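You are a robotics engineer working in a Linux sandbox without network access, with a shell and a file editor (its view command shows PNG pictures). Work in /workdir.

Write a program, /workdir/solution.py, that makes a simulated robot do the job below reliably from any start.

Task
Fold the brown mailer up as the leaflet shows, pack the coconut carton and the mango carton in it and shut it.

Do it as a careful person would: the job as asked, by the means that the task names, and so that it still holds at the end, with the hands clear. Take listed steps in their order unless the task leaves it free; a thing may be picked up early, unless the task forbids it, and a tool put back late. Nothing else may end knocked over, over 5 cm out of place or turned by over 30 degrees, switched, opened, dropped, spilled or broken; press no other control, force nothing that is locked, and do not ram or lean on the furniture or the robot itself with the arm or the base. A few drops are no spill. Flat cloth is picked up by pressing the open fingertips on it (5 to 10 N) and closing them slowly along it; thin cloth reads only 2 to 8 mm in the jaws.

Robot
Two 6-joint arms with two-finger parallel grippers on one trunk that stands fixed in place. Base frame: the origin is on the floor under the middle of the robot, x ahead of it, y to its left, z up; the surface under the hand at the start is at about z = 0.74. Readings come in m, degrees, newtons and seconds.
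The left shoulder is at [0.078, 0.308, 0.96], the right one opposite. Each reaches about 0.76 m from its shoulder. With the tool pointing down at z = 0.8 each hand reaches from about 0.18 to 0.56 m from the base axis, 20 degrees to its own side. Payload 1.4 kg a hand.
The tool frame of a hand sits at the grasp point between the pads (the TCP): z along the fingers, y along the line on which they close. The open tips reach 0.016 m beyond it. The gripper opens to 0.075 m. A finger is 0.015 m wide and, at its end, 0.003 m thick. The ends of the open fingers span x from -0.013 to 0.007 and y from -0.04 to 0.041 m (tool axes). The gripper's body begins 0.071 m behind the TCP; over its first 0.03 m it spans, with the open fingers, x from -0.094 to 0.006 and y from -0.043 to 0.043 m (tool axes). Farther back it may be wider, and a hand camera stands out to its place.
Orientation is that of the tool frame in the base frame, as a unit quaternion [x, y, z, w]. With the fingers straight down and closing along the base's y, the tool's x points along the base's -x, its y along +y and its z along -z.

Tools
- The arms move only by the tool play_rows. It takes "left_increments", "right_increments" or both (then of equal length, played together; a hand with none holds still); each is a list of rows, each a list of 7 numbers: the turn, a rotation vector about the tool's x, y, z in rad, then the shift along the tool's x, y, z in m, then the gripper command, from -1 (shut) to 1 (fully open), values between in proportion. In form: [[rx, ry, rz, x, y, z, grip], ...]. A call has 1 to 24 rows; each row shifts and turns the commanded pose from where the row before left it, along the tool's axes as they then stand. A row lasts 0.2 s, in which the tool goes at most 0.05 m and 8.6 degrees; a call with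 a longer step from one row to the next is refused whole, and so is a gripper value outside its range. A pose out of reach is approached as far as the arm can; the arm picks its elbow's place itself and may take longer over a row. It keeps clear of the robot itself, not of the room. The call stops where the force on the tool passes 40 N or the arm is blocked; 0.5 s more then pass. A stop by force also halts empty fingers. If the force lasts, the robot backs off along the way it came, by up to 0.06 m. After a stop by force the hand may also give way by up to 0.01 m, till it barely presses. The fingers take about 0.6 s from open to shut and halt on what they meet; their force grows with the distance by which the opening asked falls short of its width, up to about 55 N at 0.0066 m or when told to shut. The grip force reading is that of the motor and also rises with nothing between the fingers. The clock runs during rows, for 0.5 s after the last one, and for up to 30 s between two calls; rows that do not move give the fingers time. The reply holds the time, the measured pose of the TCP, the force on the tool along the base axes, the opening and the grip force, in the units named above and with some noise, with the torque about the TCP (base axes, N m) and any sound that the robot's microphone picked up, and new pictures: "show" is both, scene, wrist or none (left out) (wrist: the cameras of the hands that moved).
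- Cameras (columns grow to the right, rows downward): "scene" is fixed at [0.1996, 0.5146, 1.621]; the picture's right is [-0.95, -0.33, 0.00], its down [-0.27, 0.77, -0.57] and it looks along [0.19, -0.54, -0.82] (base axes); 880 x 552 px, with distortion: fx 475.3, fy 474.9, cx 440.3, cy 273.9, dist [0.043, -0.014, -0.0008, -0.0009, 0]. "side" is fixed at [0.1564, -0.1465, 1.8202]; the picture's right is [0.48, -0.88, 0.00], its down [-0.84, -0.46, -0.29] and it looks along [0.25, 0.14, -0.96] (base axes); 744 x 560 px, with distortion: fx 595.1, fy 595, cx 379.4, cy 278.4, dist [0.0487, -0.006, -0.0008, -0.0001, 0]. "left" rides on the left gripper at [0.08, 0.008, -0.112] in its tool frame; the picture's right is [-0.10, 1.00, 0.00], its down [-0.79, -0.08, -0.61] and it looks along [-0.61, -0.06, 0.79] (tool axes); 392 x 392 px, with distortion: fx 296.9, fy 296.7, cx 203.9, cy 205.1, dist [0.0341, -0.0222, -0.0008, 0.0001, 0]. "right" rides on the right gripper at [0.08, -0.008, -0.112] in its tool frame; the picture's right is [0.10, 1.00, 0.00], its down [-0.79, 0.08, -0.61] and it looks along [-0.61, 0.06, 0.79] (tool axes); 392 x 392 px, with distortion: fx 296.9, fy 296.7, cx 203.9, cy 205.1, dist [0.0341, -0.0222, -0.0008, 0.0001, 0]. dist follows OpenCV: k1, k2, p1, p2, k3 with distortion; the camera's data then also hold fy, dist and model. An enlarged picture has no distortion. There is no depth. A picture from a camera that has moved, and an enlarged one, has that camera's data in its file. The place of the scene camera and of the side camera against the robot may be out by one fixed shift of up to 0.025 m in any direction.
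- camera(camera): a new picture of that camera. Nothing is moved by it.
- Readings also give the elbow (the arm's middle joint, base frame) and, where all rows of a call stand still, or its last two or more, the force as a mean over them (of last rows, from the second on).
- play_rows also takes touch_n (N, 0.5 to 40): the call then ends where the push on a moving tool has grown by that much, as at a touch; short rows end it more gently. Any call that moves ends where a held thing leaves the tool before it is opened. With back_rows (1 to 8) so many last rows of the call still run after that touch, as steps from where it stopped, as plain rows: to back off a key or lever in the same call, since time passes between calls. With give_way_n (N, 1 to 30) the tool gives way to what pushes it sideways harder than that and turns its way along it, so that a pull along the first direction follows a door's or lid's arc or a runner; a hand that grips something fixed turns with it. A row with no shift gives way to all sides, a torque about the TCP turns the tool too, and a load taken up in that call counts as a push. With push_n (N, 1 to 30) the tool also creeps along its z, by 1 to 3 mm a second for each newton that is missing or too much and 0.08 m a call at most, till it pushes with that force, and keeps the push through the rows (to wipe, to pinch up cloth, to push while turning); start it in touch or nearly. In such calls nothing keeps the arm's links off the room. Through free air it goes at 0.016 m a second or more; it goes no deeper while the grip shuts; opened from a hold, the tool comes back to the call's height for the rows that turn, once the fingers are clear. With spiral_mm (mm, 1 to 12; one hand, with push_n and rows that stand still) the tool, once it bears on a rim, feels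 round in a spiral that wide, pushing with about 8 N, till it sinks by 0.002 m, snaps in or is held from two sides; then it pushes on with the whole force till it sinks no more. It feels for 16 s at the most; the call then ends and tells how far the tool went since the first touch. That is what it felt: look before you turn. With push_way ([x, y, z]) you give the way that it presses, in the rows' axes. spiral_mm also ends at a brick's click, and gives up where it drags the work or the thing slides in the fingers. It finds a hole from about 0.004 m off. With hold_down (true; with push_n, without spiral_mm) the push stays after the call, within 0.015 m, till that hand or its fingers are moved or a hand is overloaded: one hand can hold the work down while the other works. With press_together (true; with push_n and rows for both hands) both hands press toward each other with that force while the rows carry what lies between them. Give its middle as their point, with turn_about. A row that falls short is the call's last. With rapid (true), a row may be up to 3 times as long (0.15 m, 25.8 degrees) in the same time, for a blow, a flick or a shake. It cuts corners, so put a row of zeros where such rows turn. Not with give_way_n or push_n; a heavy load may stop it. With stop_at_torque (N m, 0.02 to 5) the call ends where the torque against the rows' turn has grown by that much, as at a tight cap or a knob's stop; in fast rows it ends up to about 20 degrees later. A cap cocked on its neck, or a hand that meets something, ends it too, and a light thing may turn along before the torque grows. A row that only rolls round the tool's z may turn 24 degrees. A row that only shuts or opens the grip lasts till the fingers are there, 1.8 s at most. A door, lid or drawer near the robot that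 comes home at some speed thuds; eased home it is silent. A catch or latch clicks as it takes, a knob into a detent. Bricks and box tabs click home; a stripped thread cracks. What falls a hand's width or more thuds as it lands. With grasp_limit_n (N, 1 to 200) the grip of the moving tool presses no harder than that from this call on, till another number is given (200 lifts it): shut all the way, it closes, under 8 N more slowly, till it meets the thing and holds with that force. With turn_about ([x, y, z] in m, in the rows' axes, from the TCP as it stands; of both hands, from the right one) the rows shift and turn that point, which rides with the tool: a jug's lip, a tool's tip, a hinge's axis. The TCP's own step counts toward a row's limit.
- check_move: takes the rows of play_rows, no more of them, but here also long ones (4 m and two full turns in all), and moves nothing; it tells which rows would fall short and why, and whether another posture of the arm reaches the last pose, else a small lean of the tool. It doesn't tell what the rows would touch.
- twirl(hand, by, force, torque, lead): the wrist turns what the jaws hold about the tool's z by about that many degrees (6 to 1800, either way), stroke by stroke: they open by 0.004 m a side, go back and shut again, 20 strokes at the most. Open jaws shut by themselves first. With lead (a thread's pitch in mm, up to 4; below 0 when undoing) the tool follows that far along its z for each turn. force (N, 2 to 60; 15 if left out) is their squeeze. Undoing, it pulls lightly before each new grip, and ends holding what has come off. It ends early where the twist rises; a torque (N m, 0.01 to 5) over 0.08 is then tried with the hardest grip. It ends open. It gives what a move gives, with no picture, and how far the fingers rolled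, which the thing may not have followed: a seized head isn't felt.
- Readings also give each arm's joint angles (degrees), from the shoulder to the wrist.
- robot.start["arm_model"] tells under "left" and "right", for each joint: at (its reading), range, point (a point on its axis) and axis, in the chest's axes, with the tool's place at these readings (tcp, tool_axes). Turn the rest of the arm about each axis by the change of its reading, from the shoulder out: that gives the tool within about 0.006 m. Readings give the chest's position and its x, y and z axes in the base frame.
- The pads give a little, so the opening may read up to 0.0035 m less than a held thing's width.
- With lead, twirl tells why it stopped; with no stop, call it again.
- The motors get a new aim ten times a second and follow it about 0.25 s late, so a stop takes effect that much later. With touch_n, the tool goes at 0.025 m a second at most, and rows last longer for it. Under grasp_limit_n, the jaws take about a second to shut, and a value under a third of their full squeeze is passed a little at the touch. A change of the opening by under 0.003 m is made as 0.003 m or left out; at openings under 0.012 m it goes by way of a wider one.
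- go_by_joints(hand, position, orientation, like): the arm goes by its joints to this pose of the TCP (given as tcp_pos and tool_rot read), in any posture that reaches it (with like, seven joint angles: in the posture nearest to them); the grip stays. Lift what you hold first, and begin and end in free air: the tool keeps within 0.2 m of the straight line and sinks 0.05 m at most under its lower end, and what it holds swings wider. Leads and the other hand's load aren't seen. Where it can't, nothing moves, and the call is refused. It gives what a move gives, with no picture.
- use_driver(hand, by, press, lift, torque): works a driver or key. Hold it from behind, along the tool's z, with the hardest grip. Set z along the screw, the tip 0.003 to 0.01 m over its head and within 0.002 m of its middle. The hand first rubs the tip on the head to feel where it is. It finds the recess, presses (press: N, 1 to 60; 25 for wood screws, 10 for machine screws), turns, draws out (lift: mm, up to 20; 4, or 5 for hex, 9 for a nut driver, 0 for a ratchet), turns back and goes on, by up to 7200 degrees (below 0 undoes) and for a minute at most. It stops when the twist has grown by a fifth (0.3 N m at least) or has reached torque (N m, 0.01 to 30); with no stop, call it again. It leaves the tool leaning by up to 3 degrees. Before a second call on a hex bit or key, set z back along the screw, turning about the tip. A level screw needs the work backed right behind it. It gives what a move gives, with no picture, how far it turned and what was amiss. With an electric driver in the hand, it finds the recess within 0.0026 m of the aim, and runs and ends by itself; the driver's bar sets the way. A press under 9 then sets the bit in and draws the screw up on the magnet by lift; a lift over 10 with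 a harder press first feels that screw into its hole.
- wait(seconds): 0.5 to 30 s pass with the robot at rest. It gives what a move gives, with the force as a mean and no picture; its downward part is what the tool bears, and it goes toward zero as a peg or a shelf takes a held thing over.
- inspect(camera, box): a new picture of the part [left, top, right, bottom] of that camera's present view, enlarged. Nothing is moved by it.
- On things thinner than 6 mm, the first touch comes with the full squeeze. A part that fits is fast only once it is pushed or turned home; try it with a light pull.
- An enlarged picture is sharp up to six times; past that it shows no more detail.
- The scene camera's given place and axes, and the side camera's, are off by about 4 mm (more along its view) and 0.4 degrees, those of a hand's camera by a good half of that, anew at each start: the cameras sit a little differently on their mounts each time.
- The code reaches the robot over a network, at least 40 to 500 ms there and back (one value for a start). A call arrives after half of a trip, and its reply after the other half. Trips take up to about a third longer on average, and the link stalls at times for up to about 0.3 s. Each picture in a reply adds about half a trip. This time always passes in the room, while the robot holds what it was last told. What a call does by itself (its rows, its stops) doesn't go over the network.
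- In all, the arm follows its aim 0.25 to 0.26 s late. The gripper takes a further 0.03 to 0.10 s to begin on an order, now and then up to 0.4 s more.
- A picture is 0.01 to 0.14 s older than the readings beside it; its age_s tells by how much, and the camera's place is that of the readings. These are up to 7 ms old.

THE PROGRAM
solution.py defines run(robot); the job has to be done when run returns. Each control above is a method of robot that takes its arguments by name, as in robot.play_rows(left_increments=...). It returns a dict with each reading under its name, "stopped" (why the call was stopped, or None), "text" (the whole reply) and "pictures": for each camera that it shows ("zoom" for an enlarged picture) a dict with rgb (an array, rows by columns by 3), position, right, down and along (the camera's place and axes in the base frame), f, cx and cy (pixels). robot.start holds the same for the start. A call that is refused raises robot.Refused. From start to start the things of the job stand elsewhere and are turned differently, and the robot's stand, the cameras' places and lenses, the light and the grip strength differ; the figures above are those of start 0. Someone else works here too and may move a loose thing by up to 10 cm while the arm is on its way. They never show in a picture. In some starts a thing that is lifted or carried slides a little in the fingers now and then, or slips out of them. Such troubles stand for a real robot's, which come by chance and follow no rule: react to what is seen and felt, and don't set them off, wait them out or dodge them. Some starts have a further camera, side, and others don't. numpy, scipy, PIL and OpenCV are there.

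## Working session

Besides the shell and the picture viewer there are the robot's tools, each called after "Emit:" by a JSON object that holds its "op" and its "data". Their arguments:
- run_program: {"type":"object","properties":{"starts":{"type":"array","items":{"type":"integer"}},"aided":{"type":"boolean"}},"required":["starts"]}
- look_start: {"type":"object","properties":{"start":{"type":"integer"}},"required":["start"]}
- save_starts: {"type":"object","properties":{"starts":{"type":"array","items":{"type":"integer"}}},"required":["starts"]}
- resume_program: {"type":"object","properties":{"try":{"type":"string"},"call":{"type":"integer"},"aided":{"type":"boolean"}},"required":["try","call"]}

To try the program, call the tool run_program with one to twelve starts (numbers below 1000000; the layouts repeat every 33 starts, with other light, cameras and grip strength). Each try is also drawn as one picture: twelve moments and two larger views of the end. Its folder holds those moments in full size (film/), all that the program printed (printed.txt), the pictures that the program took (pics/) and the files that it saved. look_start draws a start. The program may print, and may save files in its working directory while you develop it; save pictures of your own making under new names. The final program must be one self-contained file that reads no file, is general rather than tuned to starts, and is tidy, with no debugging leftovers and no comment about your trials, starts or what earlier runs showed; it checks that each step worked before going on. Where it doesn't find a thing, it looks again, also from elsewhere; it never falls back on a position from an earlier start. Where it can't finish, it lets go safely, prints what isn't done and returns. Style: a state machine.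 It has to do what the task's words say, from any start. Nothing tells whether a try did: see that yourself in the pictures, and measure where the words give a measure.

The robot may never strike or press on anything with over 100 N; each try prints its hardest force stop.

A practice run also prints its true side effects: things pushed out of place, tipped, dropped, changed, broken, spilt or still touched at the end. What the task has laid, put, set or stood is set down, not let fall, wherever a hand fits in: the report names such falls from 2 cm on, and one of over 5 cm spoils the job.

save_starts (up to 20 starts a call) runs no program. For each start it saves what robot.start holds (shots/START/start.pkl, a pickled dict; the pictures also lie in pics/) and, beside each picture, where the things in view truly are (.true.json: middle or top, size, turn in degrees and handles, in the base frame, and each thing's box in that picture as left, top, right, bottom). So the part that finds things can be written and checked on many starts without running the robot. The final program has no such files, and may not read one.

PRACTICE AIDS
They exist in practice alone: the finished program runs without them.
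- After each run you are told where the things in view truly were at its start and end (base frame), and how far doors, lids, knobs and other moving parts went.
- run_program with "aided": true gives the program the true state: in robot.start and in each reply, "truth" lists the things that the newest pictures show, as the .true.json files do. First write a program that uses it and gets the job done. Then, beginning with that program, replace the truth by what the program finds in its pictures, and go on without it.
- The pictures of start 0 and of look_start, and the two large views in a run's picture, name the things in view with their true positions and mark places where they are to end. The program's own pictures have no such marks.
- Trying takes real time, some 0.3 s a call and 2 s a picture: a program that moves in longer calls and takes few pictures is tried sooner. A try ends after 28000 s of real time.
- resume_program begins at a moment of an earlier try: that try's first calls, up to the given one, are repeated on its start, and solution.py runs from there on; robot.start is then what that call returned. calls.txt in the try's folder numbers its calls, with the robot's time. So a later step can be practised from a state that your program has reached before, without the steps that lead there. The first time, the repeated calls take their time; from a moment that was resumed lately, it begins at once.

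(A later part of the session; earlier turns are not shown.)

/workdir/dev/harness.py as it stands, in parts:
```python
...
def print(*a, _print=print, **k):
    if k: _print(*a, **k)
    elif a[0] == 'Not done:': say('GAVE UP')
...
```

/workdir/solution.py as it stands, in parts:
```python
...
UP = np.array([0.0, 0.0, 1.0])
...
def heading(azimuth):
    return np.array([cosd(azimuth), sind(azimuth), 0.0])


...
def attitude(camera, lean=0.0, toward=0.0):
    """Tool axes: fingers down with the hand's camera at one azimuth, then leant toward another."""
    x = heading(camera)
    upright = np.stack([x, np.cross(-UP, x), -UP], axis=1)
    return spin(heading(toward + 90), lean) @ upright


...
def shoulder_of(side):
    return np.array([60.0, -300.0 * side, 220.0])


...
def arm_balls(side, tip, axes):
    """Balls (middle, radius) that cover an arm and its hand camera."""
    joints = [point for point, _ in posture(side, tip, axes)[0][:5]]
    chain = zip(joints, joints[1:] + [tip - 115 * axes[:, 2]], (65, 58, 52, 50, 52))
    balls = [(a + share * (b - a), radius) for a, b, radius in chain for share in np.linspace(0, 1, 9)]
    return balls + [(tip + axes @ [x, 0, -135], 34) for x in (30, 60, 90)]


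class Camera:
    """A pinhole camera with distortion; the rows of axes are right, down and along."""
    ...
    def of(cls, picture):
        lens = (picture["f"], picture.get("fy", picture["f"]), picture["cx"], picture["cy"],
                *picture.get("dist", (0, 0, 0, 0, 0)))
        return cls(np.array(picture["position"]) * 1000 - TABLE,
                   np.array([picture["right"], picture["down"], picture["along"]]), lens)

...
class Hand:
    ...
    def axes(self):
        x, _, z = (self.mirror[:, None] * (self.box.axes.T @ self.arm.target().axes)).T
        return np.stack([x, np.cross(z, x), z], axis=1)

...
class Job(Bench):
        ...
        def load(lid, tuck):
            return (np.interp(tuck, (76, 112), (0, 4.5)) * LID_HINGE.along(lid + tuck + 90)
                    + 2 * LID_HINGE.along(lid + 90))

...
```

View /tmp/v221.png

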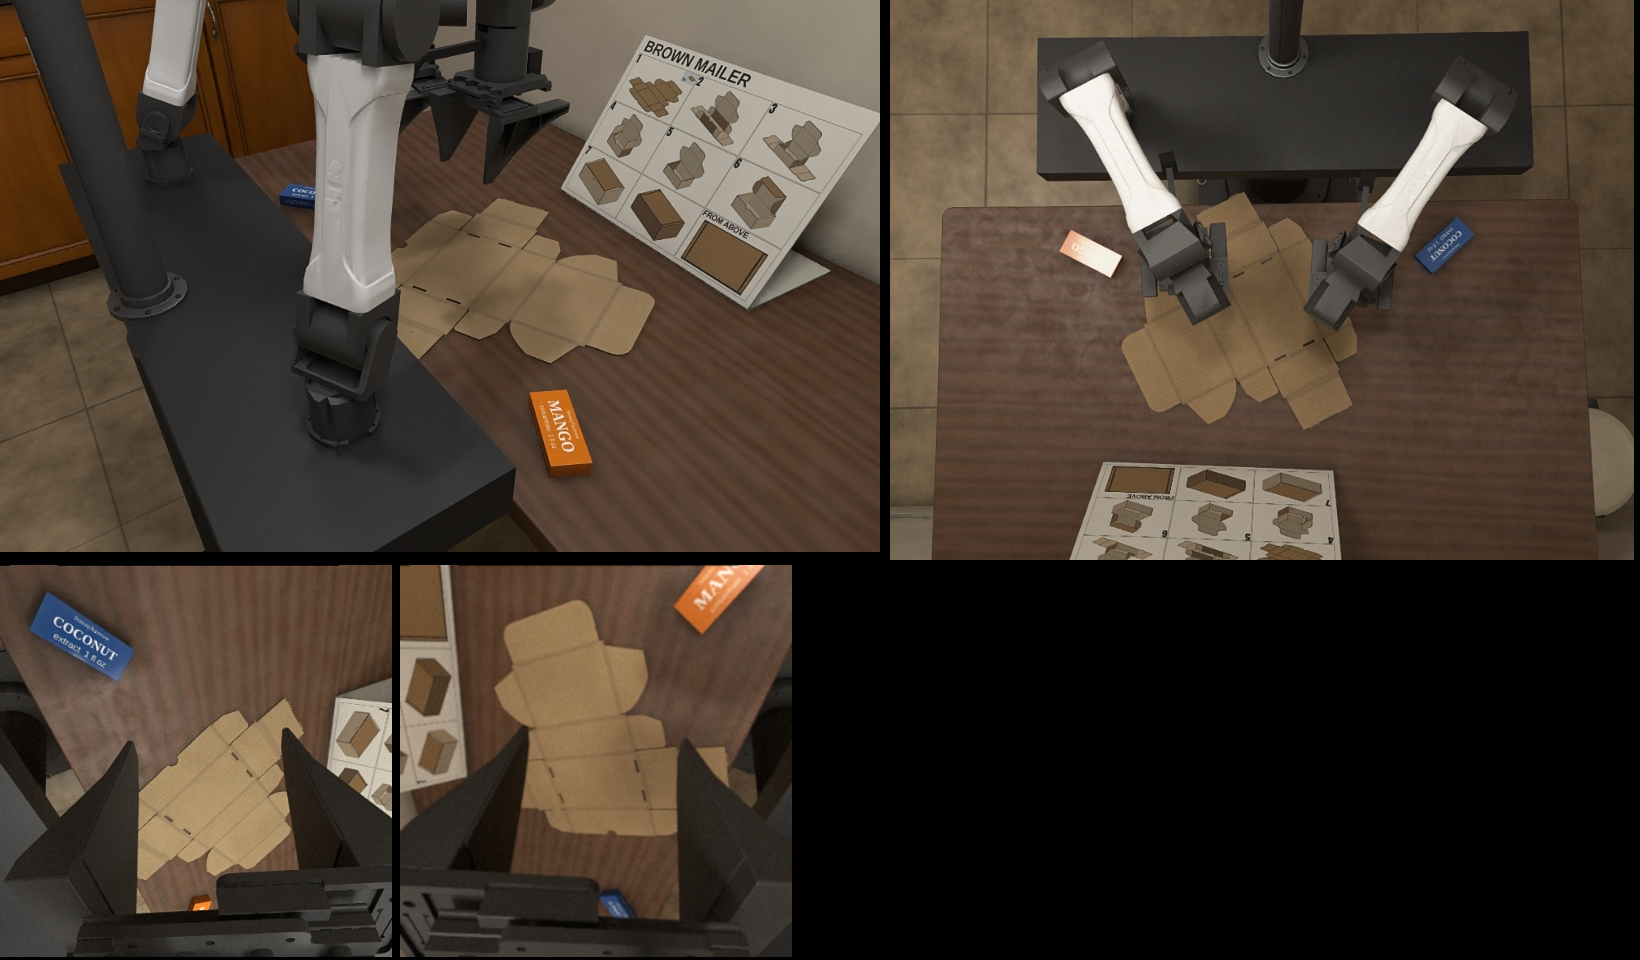

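```bash
cd /workdir && cat src/c_fold.py src/e_job.py
```

```text
# ---------------------------------------------------------------- the mailer's creases

HINGE_Z = CARD / 2
WALL_V, WALL = 56.5, 63.5           # creases of the front and back wall; their height
EAR_U, EAR = 89.5, 53.0             # creases of the ears; their length
SIDE_U, SIDE = 93.2, 63.1           # creases of the outer side walls; their height
RIM, INNER = 6.7, 62.0              # width of a side wall's top; height of the inner wall
LID, TUCK = 109.7, 58.0             # lengths of the lid and its tuck flap
WING_U = 82.0                       # creases of the lid's wings
RIGHT, BACK = np.eye(3)[:2]
PEEL_AXES, SPAN = attitude(270, 14, 0), 32.0        # of a hand that lifts a flap


class Crease:
    """A fold line: a point on it, the way its flap lies at 0 degrees, and the way it rises."""

    def __init__(self, point, out, rise):
        self.point, self.out, self.rise = (np.array(each, float) for each in (point, out, rise))

    def along(self, angle):
        return self.out * cosd(angle) + self.rise * sind(angle)

    def at(self, radius, angle, behind=0.0):
        """A point so far out on the flap, and so far behind its middle plane."""
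        return self.point + radius * self.along(angle) - behind * self.along(angle + 90)

    def beside(self, angle, radius, u):
        """The crease of a flap on this one's side edge."""
        return Crease([u, *self.at(radius, angle)[1:]], RIGHT, self.along(angle + 90))

    def astride(self, angle, camera):
        """Tool axes that point down this flap, with the camera toward one end of the crease."""
        z, x = -self.along(angle), np.cross(self.out, self.rise)
        x = x * np.sign(x @ camera)
        return np.stack([x, np.cross(z, x), z], axis=1)


FRONT_WALL = Crease([0, -WALL_V, HINGE_Z], -BACK, UP)
BACK_WALL = Crease([0, WALL_V, HINGE_Z], BACK, UP)
OUTER_WALL = Crease([SIDE_U, 0, HINGE_Z], RIGHT, UP)
LID_HINGE = Crease(BACK_WALL.at(62.9, 90), UP, -BACK)


def inner_wall(outer, rim, v):
    """The inner wall's crease, with the outer wall at one angle and its top at another to it."""
    point = OUTER_WALL.at(SIDE, outer) + RIM * OUTER_WALL.along(outer + rim)
    return Crease(point + v * BACK, RIGHT, UP)


def tuck_flap(lid, u):
    """The tuck flap's crease, with the lid so far from upright."""
    return Crease(LID_HINGE.at(LID, lid) + u * RIGHT, UP, -BACK)


def arc(first, last, step=8.0):
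    return np.linspace(first, last, int(abs(last - first) / step) + 2)


class Hand:
    """An arm in the mailer's frame, mirrored so that u grows toward that arm's own side."""

    def __init__(self, arm, box):
        self.arm, self.box = arm, box
        self.mirror = np.array([arm.side, 1.0, 1.0])

    def vector(self, direction):
        return self.box.axes @ (self.mirror * direction)

    def pose(self, point, axes, opening=0.0, finger=None, force=None):
        """The pose with the fingertips at a point; with finger, only the one on that side."""
        x, z = self.vector(axes[:, 0]), self.vector(axes[:, 2])
        y = np.cross(z, x)
        tip = self.box.world(self.mirror * point)
        if finger is not None:
            tip = tip - y * np.sign(y @ self.vector(finger)) * opening / 2
        pose = self.arm.clear_of_slab(Pose(tip, np.stack([x, y, z], axis=1), opening))
        return pose if force is None else self.arm.exerting(pose, self.vector(force))

    def place(self, finger=None):
        """Where the fingertips are; with finger, only the one on that side."""
        tip, axes = self.arm.pose()[:2]
        if finger is not None:
            tip = tip + axes[:, 1] * np.sign(axes[:, 1] @ self.vector(finger)) * self.arm.gap() / 2
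        return self.mirror * self.box.local(tip)

    def axes(self):
        x, _, z = (self.mirror[:, None] * (self.box.axes.T @ self.arm.target().axes)).T
        return np.stack([x, np.cross(z, x), z], axis=1)

    def go(self, point, axes, opening=0.0, finger=None, step=30.0, rest=0):
        return self.arm.swing(self.pose(point, axes, opening, finger), step, rest)

    def look_from(self, place):
        self.arm.swing(self.arm.within_reach(self.pose(place[:3], attitude(*place[3:]), OPEN)), 30, 2)
        if self.arm.adrift or self.arm.miss() > 6:
            self.arm.learn()

    def arrive(self, way, within=1.5):
        """Goes to the first pose in free air, then exactly to the last."""
        self.arm.swing(way[0])
        self.arm.learn()
        self.arm.follow(way[1:], step=20, rest=1)
        self.arm.settle(within)

    def come_down(self, point, axes, opening=0.0, finger=None, over=95.0):
        self.arrive([self.pose([*point[:2], z], axes, opening, finger) for z in (max(over, point[2]), point[2])])

    def rise(self, to=100.0):
        self.arm.shift(UP * max(0.0, to - self.place()[2]))

    def feel(self, point, axes, opening=0.0, finger=None):
        """Sets a fingertip down on what lies flat at a point; tells at what height that is."""
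        with suppress(Blocked):
            self.go(np.array(point) - 5 * UP, axes, opening, finger, step=4, rest=2)
        return self.place(finger)[2]

    def press(self, u, v, axes, force=23.0):
        """Holds the mailer's floor down with the closed fingertips."""
        self.come_down([u, v, 14], axes)
        level = self.feel([u, v, CARD], axes)
        self.arm.follow([self.pose([u, v, level], axes, force=-0.8 * force * UP)], step=4)
        self.arm.hold_down(force)

    def peel(self, crease, length, push, height):
        """Bends a flap up off the table by the friction of one finger's pad, pressed against its edge."""
        way = [(length + 3, 0), (length - 15, 0)]
        way += [(np.sqrt(length ** 2 - lift ** 2) - push, lift) for lift in (1, 3, 5, 7, *np.arange(9, height + 1, 3))]
        self.go(crease.at(length - 10, 0, -100), PEEL_AXES, SPAN, step=40)
        for beyond, depth in ((7, 1.5), (11, 3.5), (11, 0.5)):
            self.come_down(crease.at(length + beyond, 0, -10), PEEL_AXES, SPAN, crease.out, over=40)
            level = self.feel(crease.at(length + beyond, 0, HINGE_Z), PEEL_AXES, SPAN, crease.out) - HINGE_Z - depth
            poses = [self.pose(crease.at(radius, 0, -level - lift), PEEL_AXES, SPAN, crease.out)
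                     for radius, lift in way]
            self.arm.follow(poses, step=4, rest=4)
            if (self.arm.pose().tip - poses[-1].tip) @ self.vector(crease.out) > 7:
                return

    def under(self, crease, radius, angle, behind):
        """The open hand astride a flap, with its lower finger so far behind it."""
        return self.pose(crease.at(radius, angle, behind), crease.astride(max(angle, 52), -BACK), SPAN, crease.out)

    def scoop(self, crease, length, angle):
        """Gets one finger under a flap that stands a little open, and swings it up between the jaws."""
        axes = crease.astride(min(angle, 52), -BACK)
        self.go(crease.at(length + 14, 0, -18), self.axes(), SPAN, crease.out, step=12)
        self.come_down(crease.at(length + 8, 0, -10), axes, SPAN, crease.out, over=12)
        level = self.feel(crease.at(length + 8, 0, 0), axes, SPAN, crease.out) - HINGE_Z
        level += 1.5 + self.arm.force()[2] / 12     # under a load, the hand reads lower than it is
        way = [self.pose(crease.at(length + beyond, 0, -level), axes, SPAN, crease.out) for beyond in (8, 4, -12)]
        self.arm.follow(way + [self.under(crease, length - 14, each, 1) for each in arc(10, angle)], step=6)

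    def straddle(self, crease, length, now, angle):
        """Takes a flap that stands well open between the jaws, and swings it up to an angle."""
        outside = self.under(crease, length + 22, now, 9)
        self.arrive([outside.moved(70 * UP), outside], 2.5)
        way = [self.under(crease, length - 14, each, 1) for each in arc(now, max(now, angle))]
        self.arm.follow([self.under(crease, length - 14, now, 9)] + way, step=6)

    def raise_ear(self, ear, now):
        if now > 20:
            self.straddle(ear, EAR, now, 52)
        else:
            self.peel(ear, EAR, 25, 30)
            self.scoop(ear, EAR, 52)


# ---------------------------------------------------------------- the job

ROLL_AXES, ROLL_V = attitude(270, 45, 270), 23.0    # the hand leans clear of the upright lid
JAW_ROOT = np.array([6.5, 0.0, -73.0])              # where the jaws cross, from the fingertips
# Where and how a hand bears on the mailer's floor while the other folds: u, v, lean, way of the lean.
FRONT_HOLD = (22, 28, 22, 0)
SIDE_HOLDS = {1: (55, 28, 10, 0), -1: (50, -28, 16, 270)}
SEAT_OPENINGS = (10.0, 9.0, 11.0, 10.0, 8.0, 12.0)     # of jaws that bring a rolled wall's tabs over their slots
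WORK_X = 368.0      # where both hands reach all of the mailer once its front wall is up
# A side's creases with its tabs in their slots, and sprung back after it has been rolled in.
SQUARE = {"outer": 90.0, "rim": 90.0, "inner": 90.0, "front ear": 90.0, "back ear": 90.0}
SPRUNG = {"outer": 50.0, "rim": 50.0, "inner": 60.0}


class Job(Bench):
    """The steps of the work. A side is 1 for the right and -1 for the left, of the robot and of the mailer."""

    def __init__(self, robot):
        super().__init__(robot)
        self.holds, self.attempt = {}, 0

    # ---- holding the mailer

    def withdraw(self, side, opening):
        """Eases off, opens, and backs a hand out of the mailer to wait beside it."""
        hand, _ = self.hands(side)
        pose = hand.arm.target()._replace(strain=hand.arm.strain / 4)
        if np.linalg.norm(self.box.local(pose.tip)[:2]) < 260:
            with suppress(Blocked):
                hand.arm.follow([pose], step=6)
                hand.arm.grip(max(opening, pose.opening), grasp_limit_n=200)
            with suppress(Blocked):
                hand.arm.shift(np.clip(190 - pose.tip[2], 60, 100) * unit(UP - pose.axes[:, 2]), step=15)
        self.lift(hand.arm)
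        hand.look_from(BOX_LOOKS[0])

    def let_go(self, *sides):
        for side in sides:
            if side in self.holds:
                self.withdraw(side, SPAN if self.holds.pop(side) in ("back ear", "side wall", "front wall") else 0.0)

    def recover(self):
        """After a mishap: puts back what a hand carries, and gets both hands clear."""
        if self.load:
            with suppress(Failed):
                self.put_back()
        for side in sorted((1, -1), key=lambda side: side in self.holds):
            with suppress(Failed):
                if side in self.holds:
                    self.let_go(side)
                elif self.angles:
                    self.withdraw(side, OPEN if self.load else SPAN)
                else:
                    self.aside(self.hands(side)[0].arm)
        self.load = None

    def changes_hold(self, side, hold):
        """Tells whether a hand has yet to take this hold; if so, all others are given up."""
        if self.holds.get(side) == hold and not (self.attempt and self.hands(side)[0].arm.adrift):
            return False
        self.let_go(1, -1)
        self.holds[side] = hold
        return True

    def hold_floor(self, side, spot):
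        if self.changes_hold(side, spot):
            self.hands(side)[0].press(*spot[:2], attitude(270, *spot[2:]))
            self.look(-side, {("front ear", -side): None} if self.angles else {})

    def hold_side_wall(self, side):
        if self.changes_hold(side, "side wall"):
            hand, _ = self.hands(side)
            over = hand.pose([SIDE_U - RIM / 2, ROLL_V, 30], ROLL_AXES, SPAN)
            hand.arrive([over.moved(hand.vector([0, -30, 85])), over], 2.0)
            self.bear_on_side(hand, 8, 14, 14)
            hand.arm.grip(0, 3, grasp_limit_n=25)
            self.look(-side, {})

    def hold_front_wall(self, side, force=16.0):
        """Grips the front wall near one end and bears down on it."""
        if self.changes_hold(side, "front wall"):
            self.look(side, {})
            hand, _ = self.hands(side)
            grip = hand.pose([42, -WALL_V, 45], attitude(0, 45, 0), 34)
            hand.arrive([grip.moved(hand.vector([50, 0, 70])), grip.moved(hand.vector([24, 0, 28]))])
            hand.arm.follow([grip], step=8, rest=1)
            hand.arm.grip(0, 4, grasp_limit_n=200)
            hand.arm.follow([hand.arm.exerting(grip._replace(opening=0), -force * UP)], step=4, rest=2)
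            self.look(-side, {})

    def hold_rim(self, side, force=18.0):
        """Bears down on a side wall's top, clear of the lid's way."""
        if self.changes_hold(side, "rim"):
            self.look(side, {})
            hand, _ = self.hands(side)
            axes, spot = attitude(270, 35, 0), np.array([SIDE_U - 2, -12, SIDE + CARD])
            hand.go([150, -20, 150], axes)
            hand.come_down(spot + 8 * UP, axes, over=120)
            level = hand.feel(spot, axes)
            if level < spot[2] - 4:
                raise Failed("the fingertips missed the side wall's top")
            hand.arm.follow([hand.pose([*spot[:2], level], axes, force=-0.8 * force * UP)], step=4)
            hand.arm.hold_down(force)
            self.look(-side, {("lid", 0): None, ("tuck", 0): None})

    # ---- the front wall and the ears

    def start_front_wall(self):
        """Peels up the right front ear and lifts the front wall by it."""
        self.hold_floor(-1, FRONT_HOLD)
        hand, _ = self.hands(1)

        def pose(angle, opening, radius=26):
            ear = FRONT_WALL.beside(angle, 38, EAR_U)
            return hand.pose(ear.at(radius, 52), ear.astride(52, FRONT_WALL.along(angle)), opening)

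        hand.raise_ear(FRONT_WALL.beside(0, 26, EAR_U), self.angle("front ear", 1))
        hand.arm.follow([pose(0, 12)], step=5)
        hand.arm.follow([pose(0, 0)], rest=3)
        hand.arm.follow([pose(angle, 0) for angle in arc(0, 36 + 4 * self.attempt, 4)], rest=5)
        hand.arm.follow([pose(angle, 0) for angle in arc(36, 17, 6)] + [pose(17, 24)] * 2 + [pose(17, 24, 75)], step=12)
        hand.rise(70)

    def flatten_front_ear(self):
        """Presses the bent ear flat again, near its foot, where that leaves the wall standing."""
        self.hold_floor(-1, FRONT_HOLD)
        hand, _ = self.hands(1)
        ear, now = FRONT_WALL.beside(self.angle("front"), 13, EAR_U), self.angle("front ear", 1)
        hand.come_down(ear.at(42, max(45, now + 20)), PEEL_AXES, over=70)
        hand.go(ear.at(42, 0, 4), PEEL_AXES, step=5, rest=12)
        hand.rise(70)

    def bend_front_wall(self):
        """Pushes the front wall over with one finger's pad, so far that it will come back to upright."""
        self.hold_floor(-1, FRONT_HOLD)
        hand, _ = self.hands(1)
        crease, now = Crease([24, -WALL_V, HINGE_Z], -BACK, UP), self.angle("front")
        over = min(170, 152 + self.attempt * (now > 72) * np.clip((89.5 - now) / 0.75, 2, 14))

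        def pose(angle, load=1.0, clear=0.0):
            axes = spin(RIGHT, 14) @ attitude(0, 36, 0)
            tip = crease.at(WALL, angle, 1) - 10 * crease.along(76) if angle < 76 else crease.at(WALL - 10, angle, 1)
< truncated lines 311-467 >
... foot, the inner wall bends the wall's top first.
            reach = np.interp(angle, (105, 128, 165, 190), (45, 26, 26, 45))
            tip = flap.at(INNER, angle) + flap.at(reach - INNER, max(angle, 90), 3.5) - flap.point
            opening = np.interp(inner, (100, 125), (OPEN, SIDE_U + 3 - tip[0]))
            return hand.pose(tip, ROLL_AXES, opening, -RIGHT, load * 45 / reach * flap.along(angle + 90) - drag * UP)

        start = pose(now - 6, 16).moved(hand.vector(10 * RIGHT))
        hand.go([130, -30, 160], attitude(270, 30, 270), OPEN)
        hand.arrive([start.moved(60 * UP), start], 3.0)
        way = [pose(outer, np.interp(outer, (now, now + 15, 88), (18, 35, 40)), 1.0) for outer in arc(now, 88)]
        way += [pose(90, inner, np.interp(inner, (40, 110, 130), (1.5, 2.5, 0)), np.interp(inner, (110, 130), (0, 2.5)))
                for inner in arc(46, 165)]
        self.angles |= {(name, side): angle for name, angle in SPRUNG.items()}
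        self.angles["back", 0] = 45.0 if side > 0 else 89.5
        hand.arm.stroke(way, 9, 7, grasp_limit_n=25)
        self.seat_side(hand, clicks)
        self.holds[side] = "side wall"
        self.angles |= {(name, side): angle for name, angle in SQUARE.items()} | {("back", 0): 89.5, ("front", 0): 89.5}

    def bear_on_side(self, hand, force, opening, height=21.0):
        """Astride a side wall, presses its top with the root of the jaws."""
        pose = hand.pose([SIDE_U - RIM / 2, ROLL_V, height], ROLL_AXES, opening)
        with suppress(Blocked):
            hand.arm.follow([hand.arm.exerting(pose, -force * UP, JAW_ROOT)], step=6, rest=2)

    def press_side(self, hand, opening, clicks):
        """Presses a side wall's top ever harder till two more clicks have been heard; then opens under that load."""
        height = 19.0
        for force in (0, 6, 12, 16, 16, 16, 16, 16):
            self.bear_on_side(hand, force, opening, height)
            if self.link.clicks >= clicks + 2 and hand.arm.force()[2] > 20:
                break
            height -= np.clip((26 - hand.arm.force()[2]) / 4.5, -3, 3)
        self.bear_on_side(hand, force, 14, height)

    def seat_side(self, hand, clicks):
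        """Closes the jaws just so far that the tabs stand over their slots, since a squeezed wall doesn't slide."""
        for opening in SEAT_OPENINGS:
            self.bear_on_side(hand, 0, 17)
            hand.arm.grip(opening, 4, grasp_limit_n=200)
            self.press_side(hand, opening, clicks)
            if self.link.clicks >= clicks + 2:
                break
        if self.link.clicks == clicks:
            raise Failed("the tabs won't go into their slots")
        self.bear_on_side(hand, 8, 14, 14)
        hand.arm.grip(0, 3, grasp_limit_n=25)

    def side_stands(self, side):
        self.let_go(*((-1,) if side > 0 else (1, -1)))
        if side in self.holds:
            self.look(-side, {("back ear", -side): 80.0})
            return self.angle("outer", side) > 78
        self.look(side, {("outer", side): None, ("back", 0): None})
        if self.angle("outer", side) > 78:
            self.angles |= {(name, side): angle for name, angle in SQUARE.items()} | {("back", 0): 89.5}
        return self.angle("outer", side) > 78

    # ---- the cartons

    def level(self, name):
        """The height on which a carton is to lie in the box."""
        return CARD + Carton.SIZE[2] * list(CARTONS).index(name)

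    def pack(self, name):
        """Carries a carton low to the box, over its wall, and sets it down in the middle."""
        if self.grasp_of(self.cartons[name], UPRIGHT_GRASP)[0] < 3:
            self.put_aside(name, MAILER.rim(self.box, self.angles))
        self.take(name, UPRIGHT_GRASP)
        _, arm, taken = self.load
        hand, axes = self.hands(arm.side)[0], attitude(0)
        self.carry(taken._replace(opening=0).moved(32 * UP), 12)
        for place in ([270, -25, 40], [180, -20, 40], [176, -18, 94], [60, -8, 94], [0, -2, 94]):
            self.carry(hand.pose(place, axes))
            arm.learn()
        self.set_down(hand.pose([0, -1, self.level(name) + taken.tip[2]], axes), 55)
        hand.go([0, -6, 110], axes, 55, step=15)

    def is_packed(self, name):
        """Tells whether enough of a carton's colour, against that of the wall, shows in the box's mouth."""
        side, shares = 1 if self.cartons[name].y < 0 else -1, []
        u, v = np.mgrid[-80:81:4, -48:49:4]
        grids = np.stack([u, v, 0 * u + WALL], -1), np.stack([0 * u + side * SIDE_U, v, WALL / 2 + u / 3.5], -1)
        for view in self.look(side, {}):
            mouth, wall = (view.sample(view.likeness[name], view.camera.project(self.box.world(grid)))
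                           for grid in grids)
            shares.append((mouth > np.median(wall) + 0.6).mean())
        return np.mean(shares) > 0.05

    # ---- the lid

    def fold_wing(self, side):
        """One finger pushes the wing round low down, where the lid stands firm; the jaws then pinch it to the lid."""
        self.hold_front_wall(-side)
        if self.attempt:
            self.look(side, {("wing", side): None, ("lid", 0): None})
        hand, _ = self.hands(side)
        axes, lid, now = attitude(0, 66, 0), self.angle("lid"), self.angle("wing", side)
        gap = 19 - (now > 60) * np.clip(0.9 * (88 - now), 3, 11)

        def pose(angle, load=0.0, opening=56.0):
            wing = LID_HINGE.beside(lid + 1.5 * load * cosd(angle), np.interp(angle, (50, 110), (44, 60)), WING_U)
            return hand.pose(wing.at(41, angle, 3), axes, opening, -BACK, load * wing.along(angle + 90))

        start = pose(min(now, 85) - 42)
        hand.arrive([start.moved(hand.vector([50, 0, 25])), start], 2.0)
        hand.arm.stroke([pose(angle, 2.5) for angle in arc(min(now, 85) - 20, 115)], 4, 8)
        pinch = LID_HINGE.at(60, lid) + [46, 1.3 - gap / 2, 0]
        hand.arm.follow([hand.pose(pinch + [6, 0, 0], axes, 48), hand.pose(pinch, axes, gap)], step=4, rest=3)
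        self.link.call("wait", seconds=6)
        hand.arm.follow([hand.pose(pinch + [4, -4, 0], axes, 50), pose(112), pose(85),
                         pose(85).moved(hand.vector([60, 0, 15]))], step=8)

    def fold_tuck(self):
        """Takes the tuck flap by its corner and turns it forward, while the lid gives way backward."""
        self.hold_front_wall(-1)
        hand, _ = self.hands(1)
        first, last = np.array([self.angle("lid"), self.angle("tuck")]), np.array([-28, 110 + 8 * self.attempt])

        def pose(lid, tuck, opening=0.0, back=0.0, load=0.0):
            axes = spin(RIGHT, lid + tuck) @ attitude(0, 33, 0)
            tip = tuck_flap(lid, 30).at(24, lid + tuck) - back * axes[:, 2]
            return hand.pose(tip, axes, opening, force=-load * LID_HINGE.along(lid + 90))

        hand.go([170, 0, 230], attitude(0, 40, 0), 50)
        hand.arrive([pose(*first, 50, 65), pose(*first, 50)], 2.0)
        hand.arm.grip(0, 4, grasp_limit_n=200)
        hand.arm.stroke([pose(*each, load=2) for each in np.linspace(first, last, 17)[1:]], 4, 8)
        self.link.call("wait", seconds=6)
        hand.arm.follow([pose(-10, 62), pose(-10, 62, 40)], step=8, rest=2)
        hand.arm.follow([pose(-10, 62, 40, 70)])

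    def lower_lid(self):
        """Draws the lid down by its corner, pinches the tuck flap in and leads it behind the front wall."""
        self.hold_rim(-1)
        hand, _ = self.hands(1)
        now, bent = min(self.angle("lid"), 52), np.clip(self.angle("tuck"), 35, 90)

        def load(lid, tuck):
            return (np.interp(tuck, (76, 112), (0, 4.5)) * LID_HINGE.along(lid + tuck + 90)
                    + 2 * LID_HINGE.along(lid + 90))

        def pinch(lid, tuck, radius, pitch):
            """Astride the lid's corner: one fingertip so far out on the tuck flap, the other on the lid."""
            axes = spin(RIGHT, pitch) @ attitude(0, 16, 0)
            front, across, normal = tuck_flap(lid, 0).at(radius, lid + tuck, 2), -axes[:, 1], LID_HINGE.along(lid + 90)
            opening = (LID_HINGE.at(0, lid, 3) - front) @ normal / (across @ normal)
            return hand.pose(front + opening * across, axes, min(OPEN, opening), BACK, load(lid, tuck))

        def release(lid):
            """The one fingertip stays on the lid; the other keeps above the front wall, and leaves the flap to it."""
            axes = spin(RIGHT, np.interp(lid, (62, 80), (28, 0))) @ attitude(0, 16, 0)
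            return hand.pose(LID_HINGE.at(66, lid, 3), axes, np.interp(lid, (70, 80), (49.5, 70)), BACK,
                             load(lid, np.interp(lid, (69, 76), (112, 76))))

        start = pinch(now, bent, 17, np.interp(now, (0, 45), (18, 0)))._replace(strain=np.zeros(6))
        hand.go([150, -20, 240], attitude(0, 35, 0), 30)
        hand.arrive([start.moved(45 * UP), start.moved(10 * UP)], 2.0)
        for way in ([pinch(lid, 76, 17, np.interp(lid, (0, 45), (18, 0))) for lid in arc(now, 46, 4)],
                    [pinch(46, 82, radius, 0) for radius in arc(17, 42, 4)],
                    [pinch(46, tuck, 42, (tuck - 82) / 2.6) for tuck in arc(82, 114 + 3 * self.attempt, 4)],
                    [pinch(lid, 114 + 3 * self.attempt, 42, lid - 34) for lid in arc(46, 62, 3)]
                    + [release(lid) for lid in arc(64, 89, 2)]):
            hand.arm.stroke(way, max(3, len(way) // 4), 4)
        self.link.call("wait", seconds=4)
        hand.rise(150)

    def lid_is_down(self, least):
        """Tells whether the lid has come down to an angle, with its tuck flap behind the front wall."""
        expected = max(least, 70.0)
        self.look(1, {("lid", 0): expected, ("tuck", 0): 173 - expected})
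        lid = self.angle("lid")
        _, v, z = tuck_flap(lid, 0).at(TUCK, lid + min(self.angle("tuck"), 120))
        leeway = np.interp(lid, (68, 84), (3.5, 14))    # a flap outside the wall would stand far off it under a low lid
        return lid > least and z < WALL + 2 and v > -WALL_V - leeway

    def press_lid(self):
        """Presses the lid home near its front edge."""
        self.hold_rim(-1)
        hand, _ = self.hands(1)
        axes, top = attitude(0, 16, 0), SIDE + 90.5 / np.tan(np.radians(max(self.angle("lid"), 55)))
        hand.come_down([0, -34, top + 12], axes, over=top + 35)
        hand.arm.stroke([hand.pose([0, -34, height], axes, force=-(2 + 4 * self.attempt) * UP)
                         for height in arc(max(top, 72) + 4, 67, 3)], 3, 4, rest=2)
        self.link.call("wait", seconds=4)
        hand.rise(130)

    def step_back(self):
        self.let_go(1, -1)
        self.link.call("wait", seconds=5)


# ---------------------------------------------------------------- the state machine

class State(NamedTuple):
    """A step, its check, how often it may be tried, and the state that follows a miss if that is another."""
    act: Callable
    check: Callable = None
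    tries: int = 3
    after_miss: str = None


def shows(side, moved, low, high, give=0.0):
    """A check: a hand looks at the creases just moved, and finds the first of them between two angles."""
    def check(job):
        job.look(side, moved)
        slack = give * job.attempt
        return low - slack <= job.angles[next(iter(moved))] <= high + slack
    return check


def ear_states(side, name):
    return {
        f"turn in the {name} front ear": State(
            partial(Job.turn_front_ear, side=side),
            shows(side, {("front ear", side): 90, ("front", 0): None}, 74, 125, 4), 4),
        f"turn up the {name} back ear": State(
            partial(Job.turn_back_ear, side=side), shows(side, {("back ear", side): 88}, 76, 115, 4), 4)}


def strip_state(side):
    return State(partial(Job.bend_side, side=side),
                 shows(side, {("outer", side): 42, ("inner", side): 12, ("rim", side): 6}, 27, 70, 2), 4)


def wing_state(side):
    return State(partial(Job.fold_wing, side=side), shows(side, {("wing", side): 89}, 81, 118, 2), 4)


STATES = {
    "find the things": State(Job.survey, tries=4),
    "lay out the blank": State(Job.lay_out, tries=8),
    "measure the blank": State(Job.measure, None, 4, "lay out the blank"),
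    "lift the front wall": State(Job.start_front_wall, shows(1, {("front", 0): 15, ("front ear", 1): 28}, 8, 60), 5),
    "flatten its ear": State(Job.flatten_front_ear, shows(1, {("front ear", 1): 8, ("front", 0): 10}, -30, 19, 5)),
    "bend the front wall": State(
        Job.bend_front_wall, shows(1, {("front", 0): 89, ("front ear", 1): -12}, 87, 105, 1), 4),
    "draw the mailer nearer": State(Job.draw_nearer),
    **ear_states(1, "right"),
    "bend the right side": strip_state(1),
    **ear_states(-1, "left"),
    "raise the back wall": State(Job.raise_back_wall, shows(1, {("back", 0): 88}, 72, 104), 8),
    "square the front wall": State(Job.nudge_front_wall, shows(1, {("front", 0): 90, ("back", 0): None}, 86, 100, 3), 6,
                                   "raise the back wall"),
    "square the back wall": State(Job.square_back_wall, None, 5, "raise the back wall"),
    "roll in the right side": State(
        partial(Job.roll_side, side=1), partial(Job.side_stands, side=1), 3, "raise the back wall"),
    "bend the left side": strip_state(-1),
    "roll in the left side": State(partial(Job.roll_side, side=-1), partial(Job.side_stands, side=-1)),
    **{f"pack the {name} carton": State(partial(Job.pack, name=name), partial(Job.is_packed, name=name), 5)
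       for name in CARTONS},
    "fold the left wing": wing_state(-1),
    "fold the right wing": wing_state(1),
    "fold the tuck flap": State(Job.fold_tuck, shows(1, {("tuck", 0): 58, ("lid", 0): -8}, 42, 90, 3)),
    "lower the lid": State(Job.lower_lid, partial(Job.lid_is_down, least=57), 4),
    "press the lid home": State(Job.press_lid, partial(Job.lid_is_down, least=86.5), 5),
    "step back": State(Job.step_back, partial(Job.lid_is_down, least=84.5), 4, "press the lid home"),
}


def advance(job, name, tries):
    """Runs one state and tells the next; None after the last."""
    state, names, done = STATES[name], list(STATES), False
    job.attempt = tries[name]
    tries[name] += 1
    try:
        state.act(job)
        done = True
    except (Failed, ValueError) as trouble:
        print(f"{name}: {trouble}")
        job.recover()
    try:
        done = state.check(job) if state.check else done
    except (Failed, ValueError) as trouble:
        print(f"{name}: {trouble}")
        job.recover()
        done = False
    return dict(zip(names, names[1:])).get(name) if done else state.after_miss or name


def finish(job, name, tries):
    while name and tries[name] < STATES[name].tries:
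        name = advance(job, name, tries)
    if name:
        job.recover()
        print("Not done:", ", ".join(list(STATES)[list(STATES).index(name):]))
    for arm in job.arms:
        with suppress(Failed):
            job.aside(arm)


def run(robot):
    finish(Job(robot), next(iter(STATES)), Counter())
```

```bash
cd /workdir && ls dev && cat dev/dry.py && cat dev/build.py && cat dev/ends.py && cat dev/ed.py && python dev/ends.py 087
```

```text
build.py
dry.py
ed.py
ends.py
full.py
geo.py
harness.py
last.sh
lay.py
lib0.py
looks.py
model.py
sheet.py
show.py
sumup.py
util.py
wfit.py
"""ideal robot: runs solution.py's experiment, reports hand-hand, table, slab clearance and joint room"""
import sys,os,numpy as np,pickle
sys.path.insert(0,'/workdir/dev'); import model as M
from scipy.spatial.transform import Rotation as Rot
os.makedirs('/tmp/dry',exist_ok=True); os.chdir('/tmp/dry'); open('log.txt','w')
G={'__name__':'sol'}; exec(open('/workdir/solution.py').read(),G); G['DRY']=True
SLAB={'slab':M.box((-0.1,0.165),(-0.44,0.44),(0.81,0.872)),'pole':M.cyl((0,0,0.86),(0,0,1.6),0.04)}
TRACE=[]; LABEL=['']
G['mark']=lambda n:(LABEL.__setitem__(0,n),print('--',n))
class Fake:
    class Refused(Exception): pass
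    def __init__(s):
        s.start=pickle.load(open('/workdir/shots/32/start.pkl','rb')); s.start.pop('pictures'); s.n=0; s.t=0; s.load(s.start); s.frames=[]
    def load(s,r):
        s.P={h:[np.array(r[h+'_tcp_pos']),Rot.from_quat(r[h+'_tool_rot']).as_matrix(),r[h+'_finger_gap']*1000] for h in('left','right')}
    def reply(s,stop=None):
        r=dict(stopped=stop,text='',time_s=s.t,pictures={})
        for h,(p,R,g) in s.P.items(): r.update({h+'_tcp_pos':p,h+'_tool_rot':Rot.from_matrix(R).as_quat(),h+'_finger_gap':g/1000,h+'_contact_force':np.zeros(3),h+'_grasp_force':0,h+'_torque':np.zeros(3)})
        return r
    def wait(s,seconds): s.t+=seconds; return s.reply()
    def play_rows(s,left_increments=None,right_increments=None,**kw):
        s.n+=1; worst={}; stop=None
        inc={h:v for h,v in(('left',left_increments),('right',right_increments)) if v}
        N=len(list(inc.values())[0]); s.t+=0.2*N+0.7
        for i in range(N):
            for h,v in inc.items():
                p,R,g=s.P[h]; r=v[i]; assert np.linalg.norm(r[:3])<0.15 and np.linalg.norm(r[3:6])<0.05,r
                s.P[h]=[p+R@r[3:6],R@Rot.from_rotvec(r[:3]).as_matrix(),(r[6]+1)*37.5]
            if 'touch_n' in kw and any(min(v[:,2].min() for v in M.arm_parts(h,*s.P[h]).values())<0.7415 for h in inc): stop='touch'; break
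            if i%2 and i<N-1: continue
            A={h:M.arm_parts(h,*s.P[h]) for h in s.P}
            for h in inc: TRACE.append((LABEL[0],h,*s.P[h]))
            def note(k,val,w=''):
                if k not in worst or val<worst[k][0]: worst[k]=(round(val),w)
            for c in M.clearance(A['left'],A['right'],0.012)[:1]: note('HANDS',c[0],c[1:])
            for h in inc:
                for c in M.clearance({k:v for k,v in A[h].items() if k!='upper'},SLAB,0.012)[:1]: note('SLAB',c[0],c[1:])
                q,room=M.ik(h,*s.P[h][:2])
                if room<4: note('ROOM',room,q.round())
                for k,v in A[h].items():
                    if k[-2:]!='_0' and v[:,2].min()<0.745: note('TABLE',(v[:,2].min()-0.74)*1000,k)
        s.frames.append({h:list(v) for h,v in s.P.items()})
        if worst: print('call',s.n,[h[0] for h in inc],worst)
        return s.reply(stop)
G['Hand'].peel=lambda s,c,l,p,h: s.arm.follow([s.pose(c.at(r,an,b),G['PEEL_AXES'],32,c.out) for r,an,b in((l-10,0,-100),(l+5,0,-45),(l+5,0,0),(l,0,0),(l,13,0))])
G['Arm'].exerting=lambda s,p,f,at=0:p; G['Hand'].feel=lambda s,p,a,o=0.,f=None:(s.go(p,a,o,f),p[2])[1]
G['Arm'].hold_down=lambda s,f:None
rb=Fake(); G['RESUME']=None; G['JOINT_FRICTION']=np.zeros(6); job=G['dev_job'](rb)
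x=float(sys.argv[1]) if len(sys.argv)>1 else 378
job.box=G['Frame'](x,float(sys.argv[2]) if len(sys.argv)>2 else 0,-90)
def look(s,side,moved):
    for place in G['BOX_LOOKS' if s.angle('inner',-1)>75 else 'FLAP_LOOKS']: s.hands(side)[0].look_from(place)
    s.angles.update({k:v+3*(k[0]=="lid" and v>80) for k,v in moved.items() if v is not None})
G['Bench'].look=look; G['STATES'].update({k:v._replace(check=None) for k,v in G['STATES'].items() if k.startswith('pack')})
bear=G['Job'].bear_on_side
def b(s,h,f,*a): bear(s,h,f,*a); s.link.clicks+=2*(f>15)
G['Job'].bear_on_side=b; G['Bench'].view=lambda s,c,t=0:None; G['Bench'].check_load=lambda s:None
G['Bench'].spot_carton=lambda *a,**k:True; G['fit']=lambda *a,**k:(0,0,1); G['find']=lambda v,s,a,f,*r:(f,1)
class T:
    room=margin=lambda s,p:99
job.table=T(); job.station=job.box; job.cartons={'coconut':G['Frame'](460,380,170),'mango':G['Frame'](480,-400,30)}
job.dev_state='lift the front wall'
for a in job.arms: job.aside(a)
G['experiment'](job); print(open('log.txt').read()[-400:]); print('calls',rb.n,'time',round(rb.t)); pickle.dump(rb.frames,open('frames.pkl','wb'))
pickle.dump(TRACE,open('trace.pkl','wb'))
"""build.py exp.py [run:ckname ...]"""
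import sys,glob,base64,zlib,pickle
src=''.join(open(f).read() for f in sorted(glob.glob('/workdir/src/*.py')))
res={}
for arg in sys.argv[2:]:
    run,ck=arg.split(':')
    d=sorted(glob.glob('/workdir/runs/%s*'%run))[0]; b=open(f'{d}/ck_{ck}.pkl','rb').read(); _,n,t=pickle.loads(b)
    res[t]=base64.b64encode(zlib.compress(b)).decode(); print('resume try',d.split('/')[-1],'call',n)
open('/workdir/solution.py','w').write(src+open('/workdir/dev/harness.py').read()+'RESUME = '+repr(res)+'\n'+open(sys.argv[1]).read())
"""ends.py run : last hand picture and last film frame of each try"""
import sys,glob,re
from PIL import Image, ImageDraw
ds=sorted(glob.glob('/workdir/runs/%s_start*'%sys.argv[1])); W=260
sheet=Image.new('RGB',(W*6,W*((len(ds)+2)//3)))
for k,d in enumerate(ds):
    ps=sorted(glob.glob(d+'/pics/*_right.png'),key=lambda p:int(p.split('/')[-1].split('_')[0]))
    for j,p in enumerate(ps[-2:]):
        im=Image.open(p).convert('RGB').crop((30,0,362,332)).resize((W,W),Image.LANCZOS); ImageDraw.Draw(im).text((4,4),d.split('start')[-1],fill=(255,255,0))
        sheet.paste(im,((k%3*2+j)*W,k//3*W))
sheet.save('/tmp/ends_%s.png'%sys.argv[1])
def sub(f, old, new, count=1):
    p='/workdir/src/'+f if '/' not in f else f; s=open(p).read()
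    assert s.count(old)>=1, 'missing: '+old[:70]
    assert count!=1 or s.count(old)==1, 'ambiguous: '+old[:70]
    open(p,'w').write(s.replace(old,new))
def between(f, first, last, new):
    p='/workdir/src/'+f if '/' not in f else f; s=open(p).read()
    i=s.index(first); j=s.index(last,i+len(first)) if last else len(s)
    open(p,'w').write(s[:i]+new+s[j:])
```

View /tmp/ends_087.png

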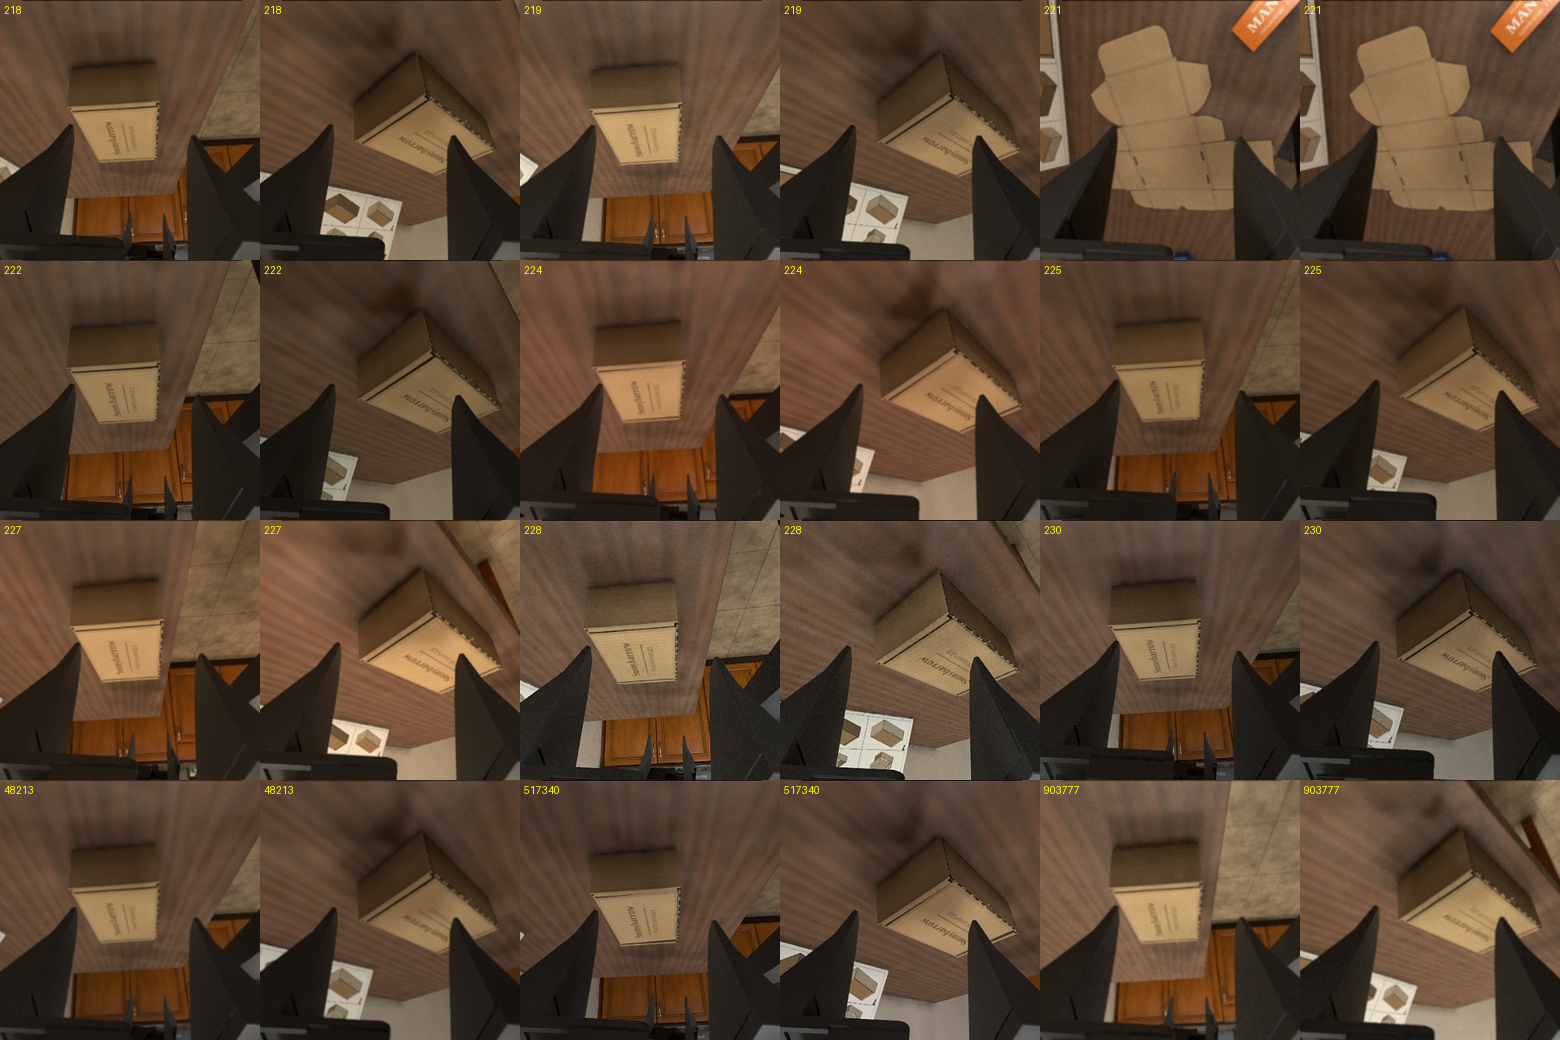

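```bash
cd /workdir && grep -n "aside(" src/*.py | grep -v put_aside; cat > /tmp/park.py <<'E'
import glob,json,numpy as np,sys
G={'__name__':'sol'}; exec(open('/workdir/solution.py').read(),G)
globals().update({k:v for k,v in G.items() if not k.startswith('__')})
cams={}
for f in sorted(glob.glob('runs/08[457]_start*/pics/000_scene.json')+glob.glob('shots/*/pics/000_scene.json')):
    cams[f.split('/')[1]]=Camera.of(json.load(open(f)))
x,y=np.mgrid[290:700:15,-260:261:15]; pts=np.stack([x,y,0*x],-1).reshape(-1,3).astype(float)
def hidden(eye,side,az,r=260,z=0):
    out=-side*az; tip=shoulder_of(side)+r*heading(out)+z*UP; axes=attitude(out+180)
    balls=arm_balls(side,tip,axes)+[(tip+axes@[x,0,-zz],50) for x,zz in((0,20),(-20,60),(-50,100),(0,100))]
    rays=pts-eye; rays/=np.linalg.norm(rays,axis=1,keepdims=True)
    h=np.zeros(len(pts),bool)
    for m,rad in balls:
        d=m-eye; t=rays@d
        h|=(t>0)&(d@d-t*t<rad*rad)
    return h.mean()
AZ=(40,55,70,85,100,115,130,140)
print(AZ)
for k,c in cams.items():
    side=1 if c.origin[1]<0 else -1
    hs=[hidden(c.origin,side,a) for a in AZ]
    if hs[4]>0.02: print(k,c.origin.round(),np.round(hs,2), round(hidden(c.origin,-side,100),2))
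E
python /tmp/park.py
```

```text
src/d_bench.py:71:    def aside(self, arm, azimuth=100.0):
src/d_bench.py:108:            self.aside(arm)
src/d_bench.py:117:            self.aside(arm)
src/d_bench.py:138:            self.aside(arm)
src/d_bench.py:168:        self.aside(other)
src/d_bench.py:221:            self.aside(self.hands(-arm.side)[0].arm)
src/e_job.py:56:                    self.aside(self.hands(side)[0].arm)
src/e_job.py:589:            job.aside(arm)
(40, 55, 70, 85, 100, 115, 130, 140)
087_start221 [ -89. -692.  606.] [0.56 0.57 0.73 0.98 1.   0.17 0.07 0.05] 0.0
087_start224 [-218. -709. 1111.] [0.44 0.31 0.22 0.15 0.09 0.05 0.03 0.02] 0.0
14 [-82. 987. 800.] [0.69 0.82 0.83 0.41 0.02 0.   0.   0.  ] 0.0
```

Emit:
{"op": "save_starts", "data": {"starts": [1000,1001,1002,1003,1004,1005,1006,1007,1008,1009,1010,1011,1012,1013,1014,1015,1016,1017,1018,1019]}}

```text
shots/1000: start.pkl, pics/000_scene.true.json, pics/000_right.true.json, pics/000_left.true.json, pics/000_side.true.json
shots/1001: start.pkl, pics/000_scene.true.json, pics/000_right.true.json, pics/000_left.true.json, pics/000_side.true.json
shots/1002: start.pkl, pics/000_scene.true.json, pics/000_right.true.json, pics/000_left.true.json, pics/000_side.true.json
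shots/1003: start.pkl, pics/000_scene.true.json, pics/000_right.true.json, pics/000_left.true.json, pics/000_side.true.json
shots/1004: start.pkl, pics/000_scene.true.json, pics/000_right.true.json, pics/000_left.true.json, pics/000_side.true.json
shots/1005: start.pkl, pics/000_scene.true.json, pics/000_right.true.json, pics/000_left.true.json, pics/000_side.true.json
shots/1006: start.pkl, pics/000_scene.true.json, pics/000_right.true.json, pics/000_left.true.json, pics/000_side.true.json
shots/1007: start.pkl, pics/000_scene.true.json, pics/000_right.true.json, pics/000_left.true.json, pics/000_side.true.json
shots/1008: start.pkl, pics/000_scene.true.json, pics/000_right.true.json, pics/000_left.true.json, pics/000_side.true.json
shots/1009: start.pkl, pics/000_scene.true.json, pics/000_right.true.json, pics/000_left.true.json, pics/000_side.true.json
shots/1010: start.pkl, pics/000_scene.true.json, pics/000_right.true.json, pics/000_left.true.json, pics/000_side.true.json
shots/1011: start.pkl, pics/000_scene.true.json, pics/000_right.true.json, pics/000_left.true.json, pics/000_side.true.json
shots/1012: start.pkl, pics/000_scene.true.json, pics/000_right.true.json, pics/000_left.true.json, pics/000_side.true.json
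shots/1013: start.pkl, pics/000_scene.true.json, pics/000_right.true.json, pics/000_left.true.json, pics/000_side.true.json
shots/1014: start.pkl, pics/000_scene.true.json, pics/000_right.true.json, pics/000_left.true.json, pics/000_side.true.json
shots/1015: start.pkl, pics/000_scene.true.json, pics/000_right.true.json, pics/000_left.true.json, pics/000_side.true.json
shots/1016: start.pkl, pics/000_scene.true.json, pics/000_right.true.json, pics/000_left.true.json, pics/000_side.true.json
shots/1017: start.pkl, pics/000_scene.true.json, pics/000_right.true.json, pics/000_left.true.json, pics/000_side.true.json
shots/1018: start.pkl, pics/000_scene.true.json, pics/000_right.true.json, pics/000_left.true.json, pics/000_side.true.json
shots/1019: start.pkl, pics/000_scene.true.json, pics/000_right.true.json, pics/000_left.true.json, pics/000_side.true.json
```

```bash
cd /workdir && ls shots | wc -l && cat src/*.py | diff -q - solution.py && python /tmp/park.py
```

```text
53
(40, 55, 70, 85, 100, 115, 130, 140)
087_start221 [ -89. -692.  606.] [0.56 0.57 0.73 0.98 1.   0.17 0.07 0.05] 0.0
087_start224 [-218. -709. 1111.] [0.44 0.31 0.22 0.15 0.09 0.05 0.03 0.02] 0.0
14 [-82. 987. 800.] [0.69 0.82 0.83 0.41 0.02 0.   0.   0.  ] 0.0
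```

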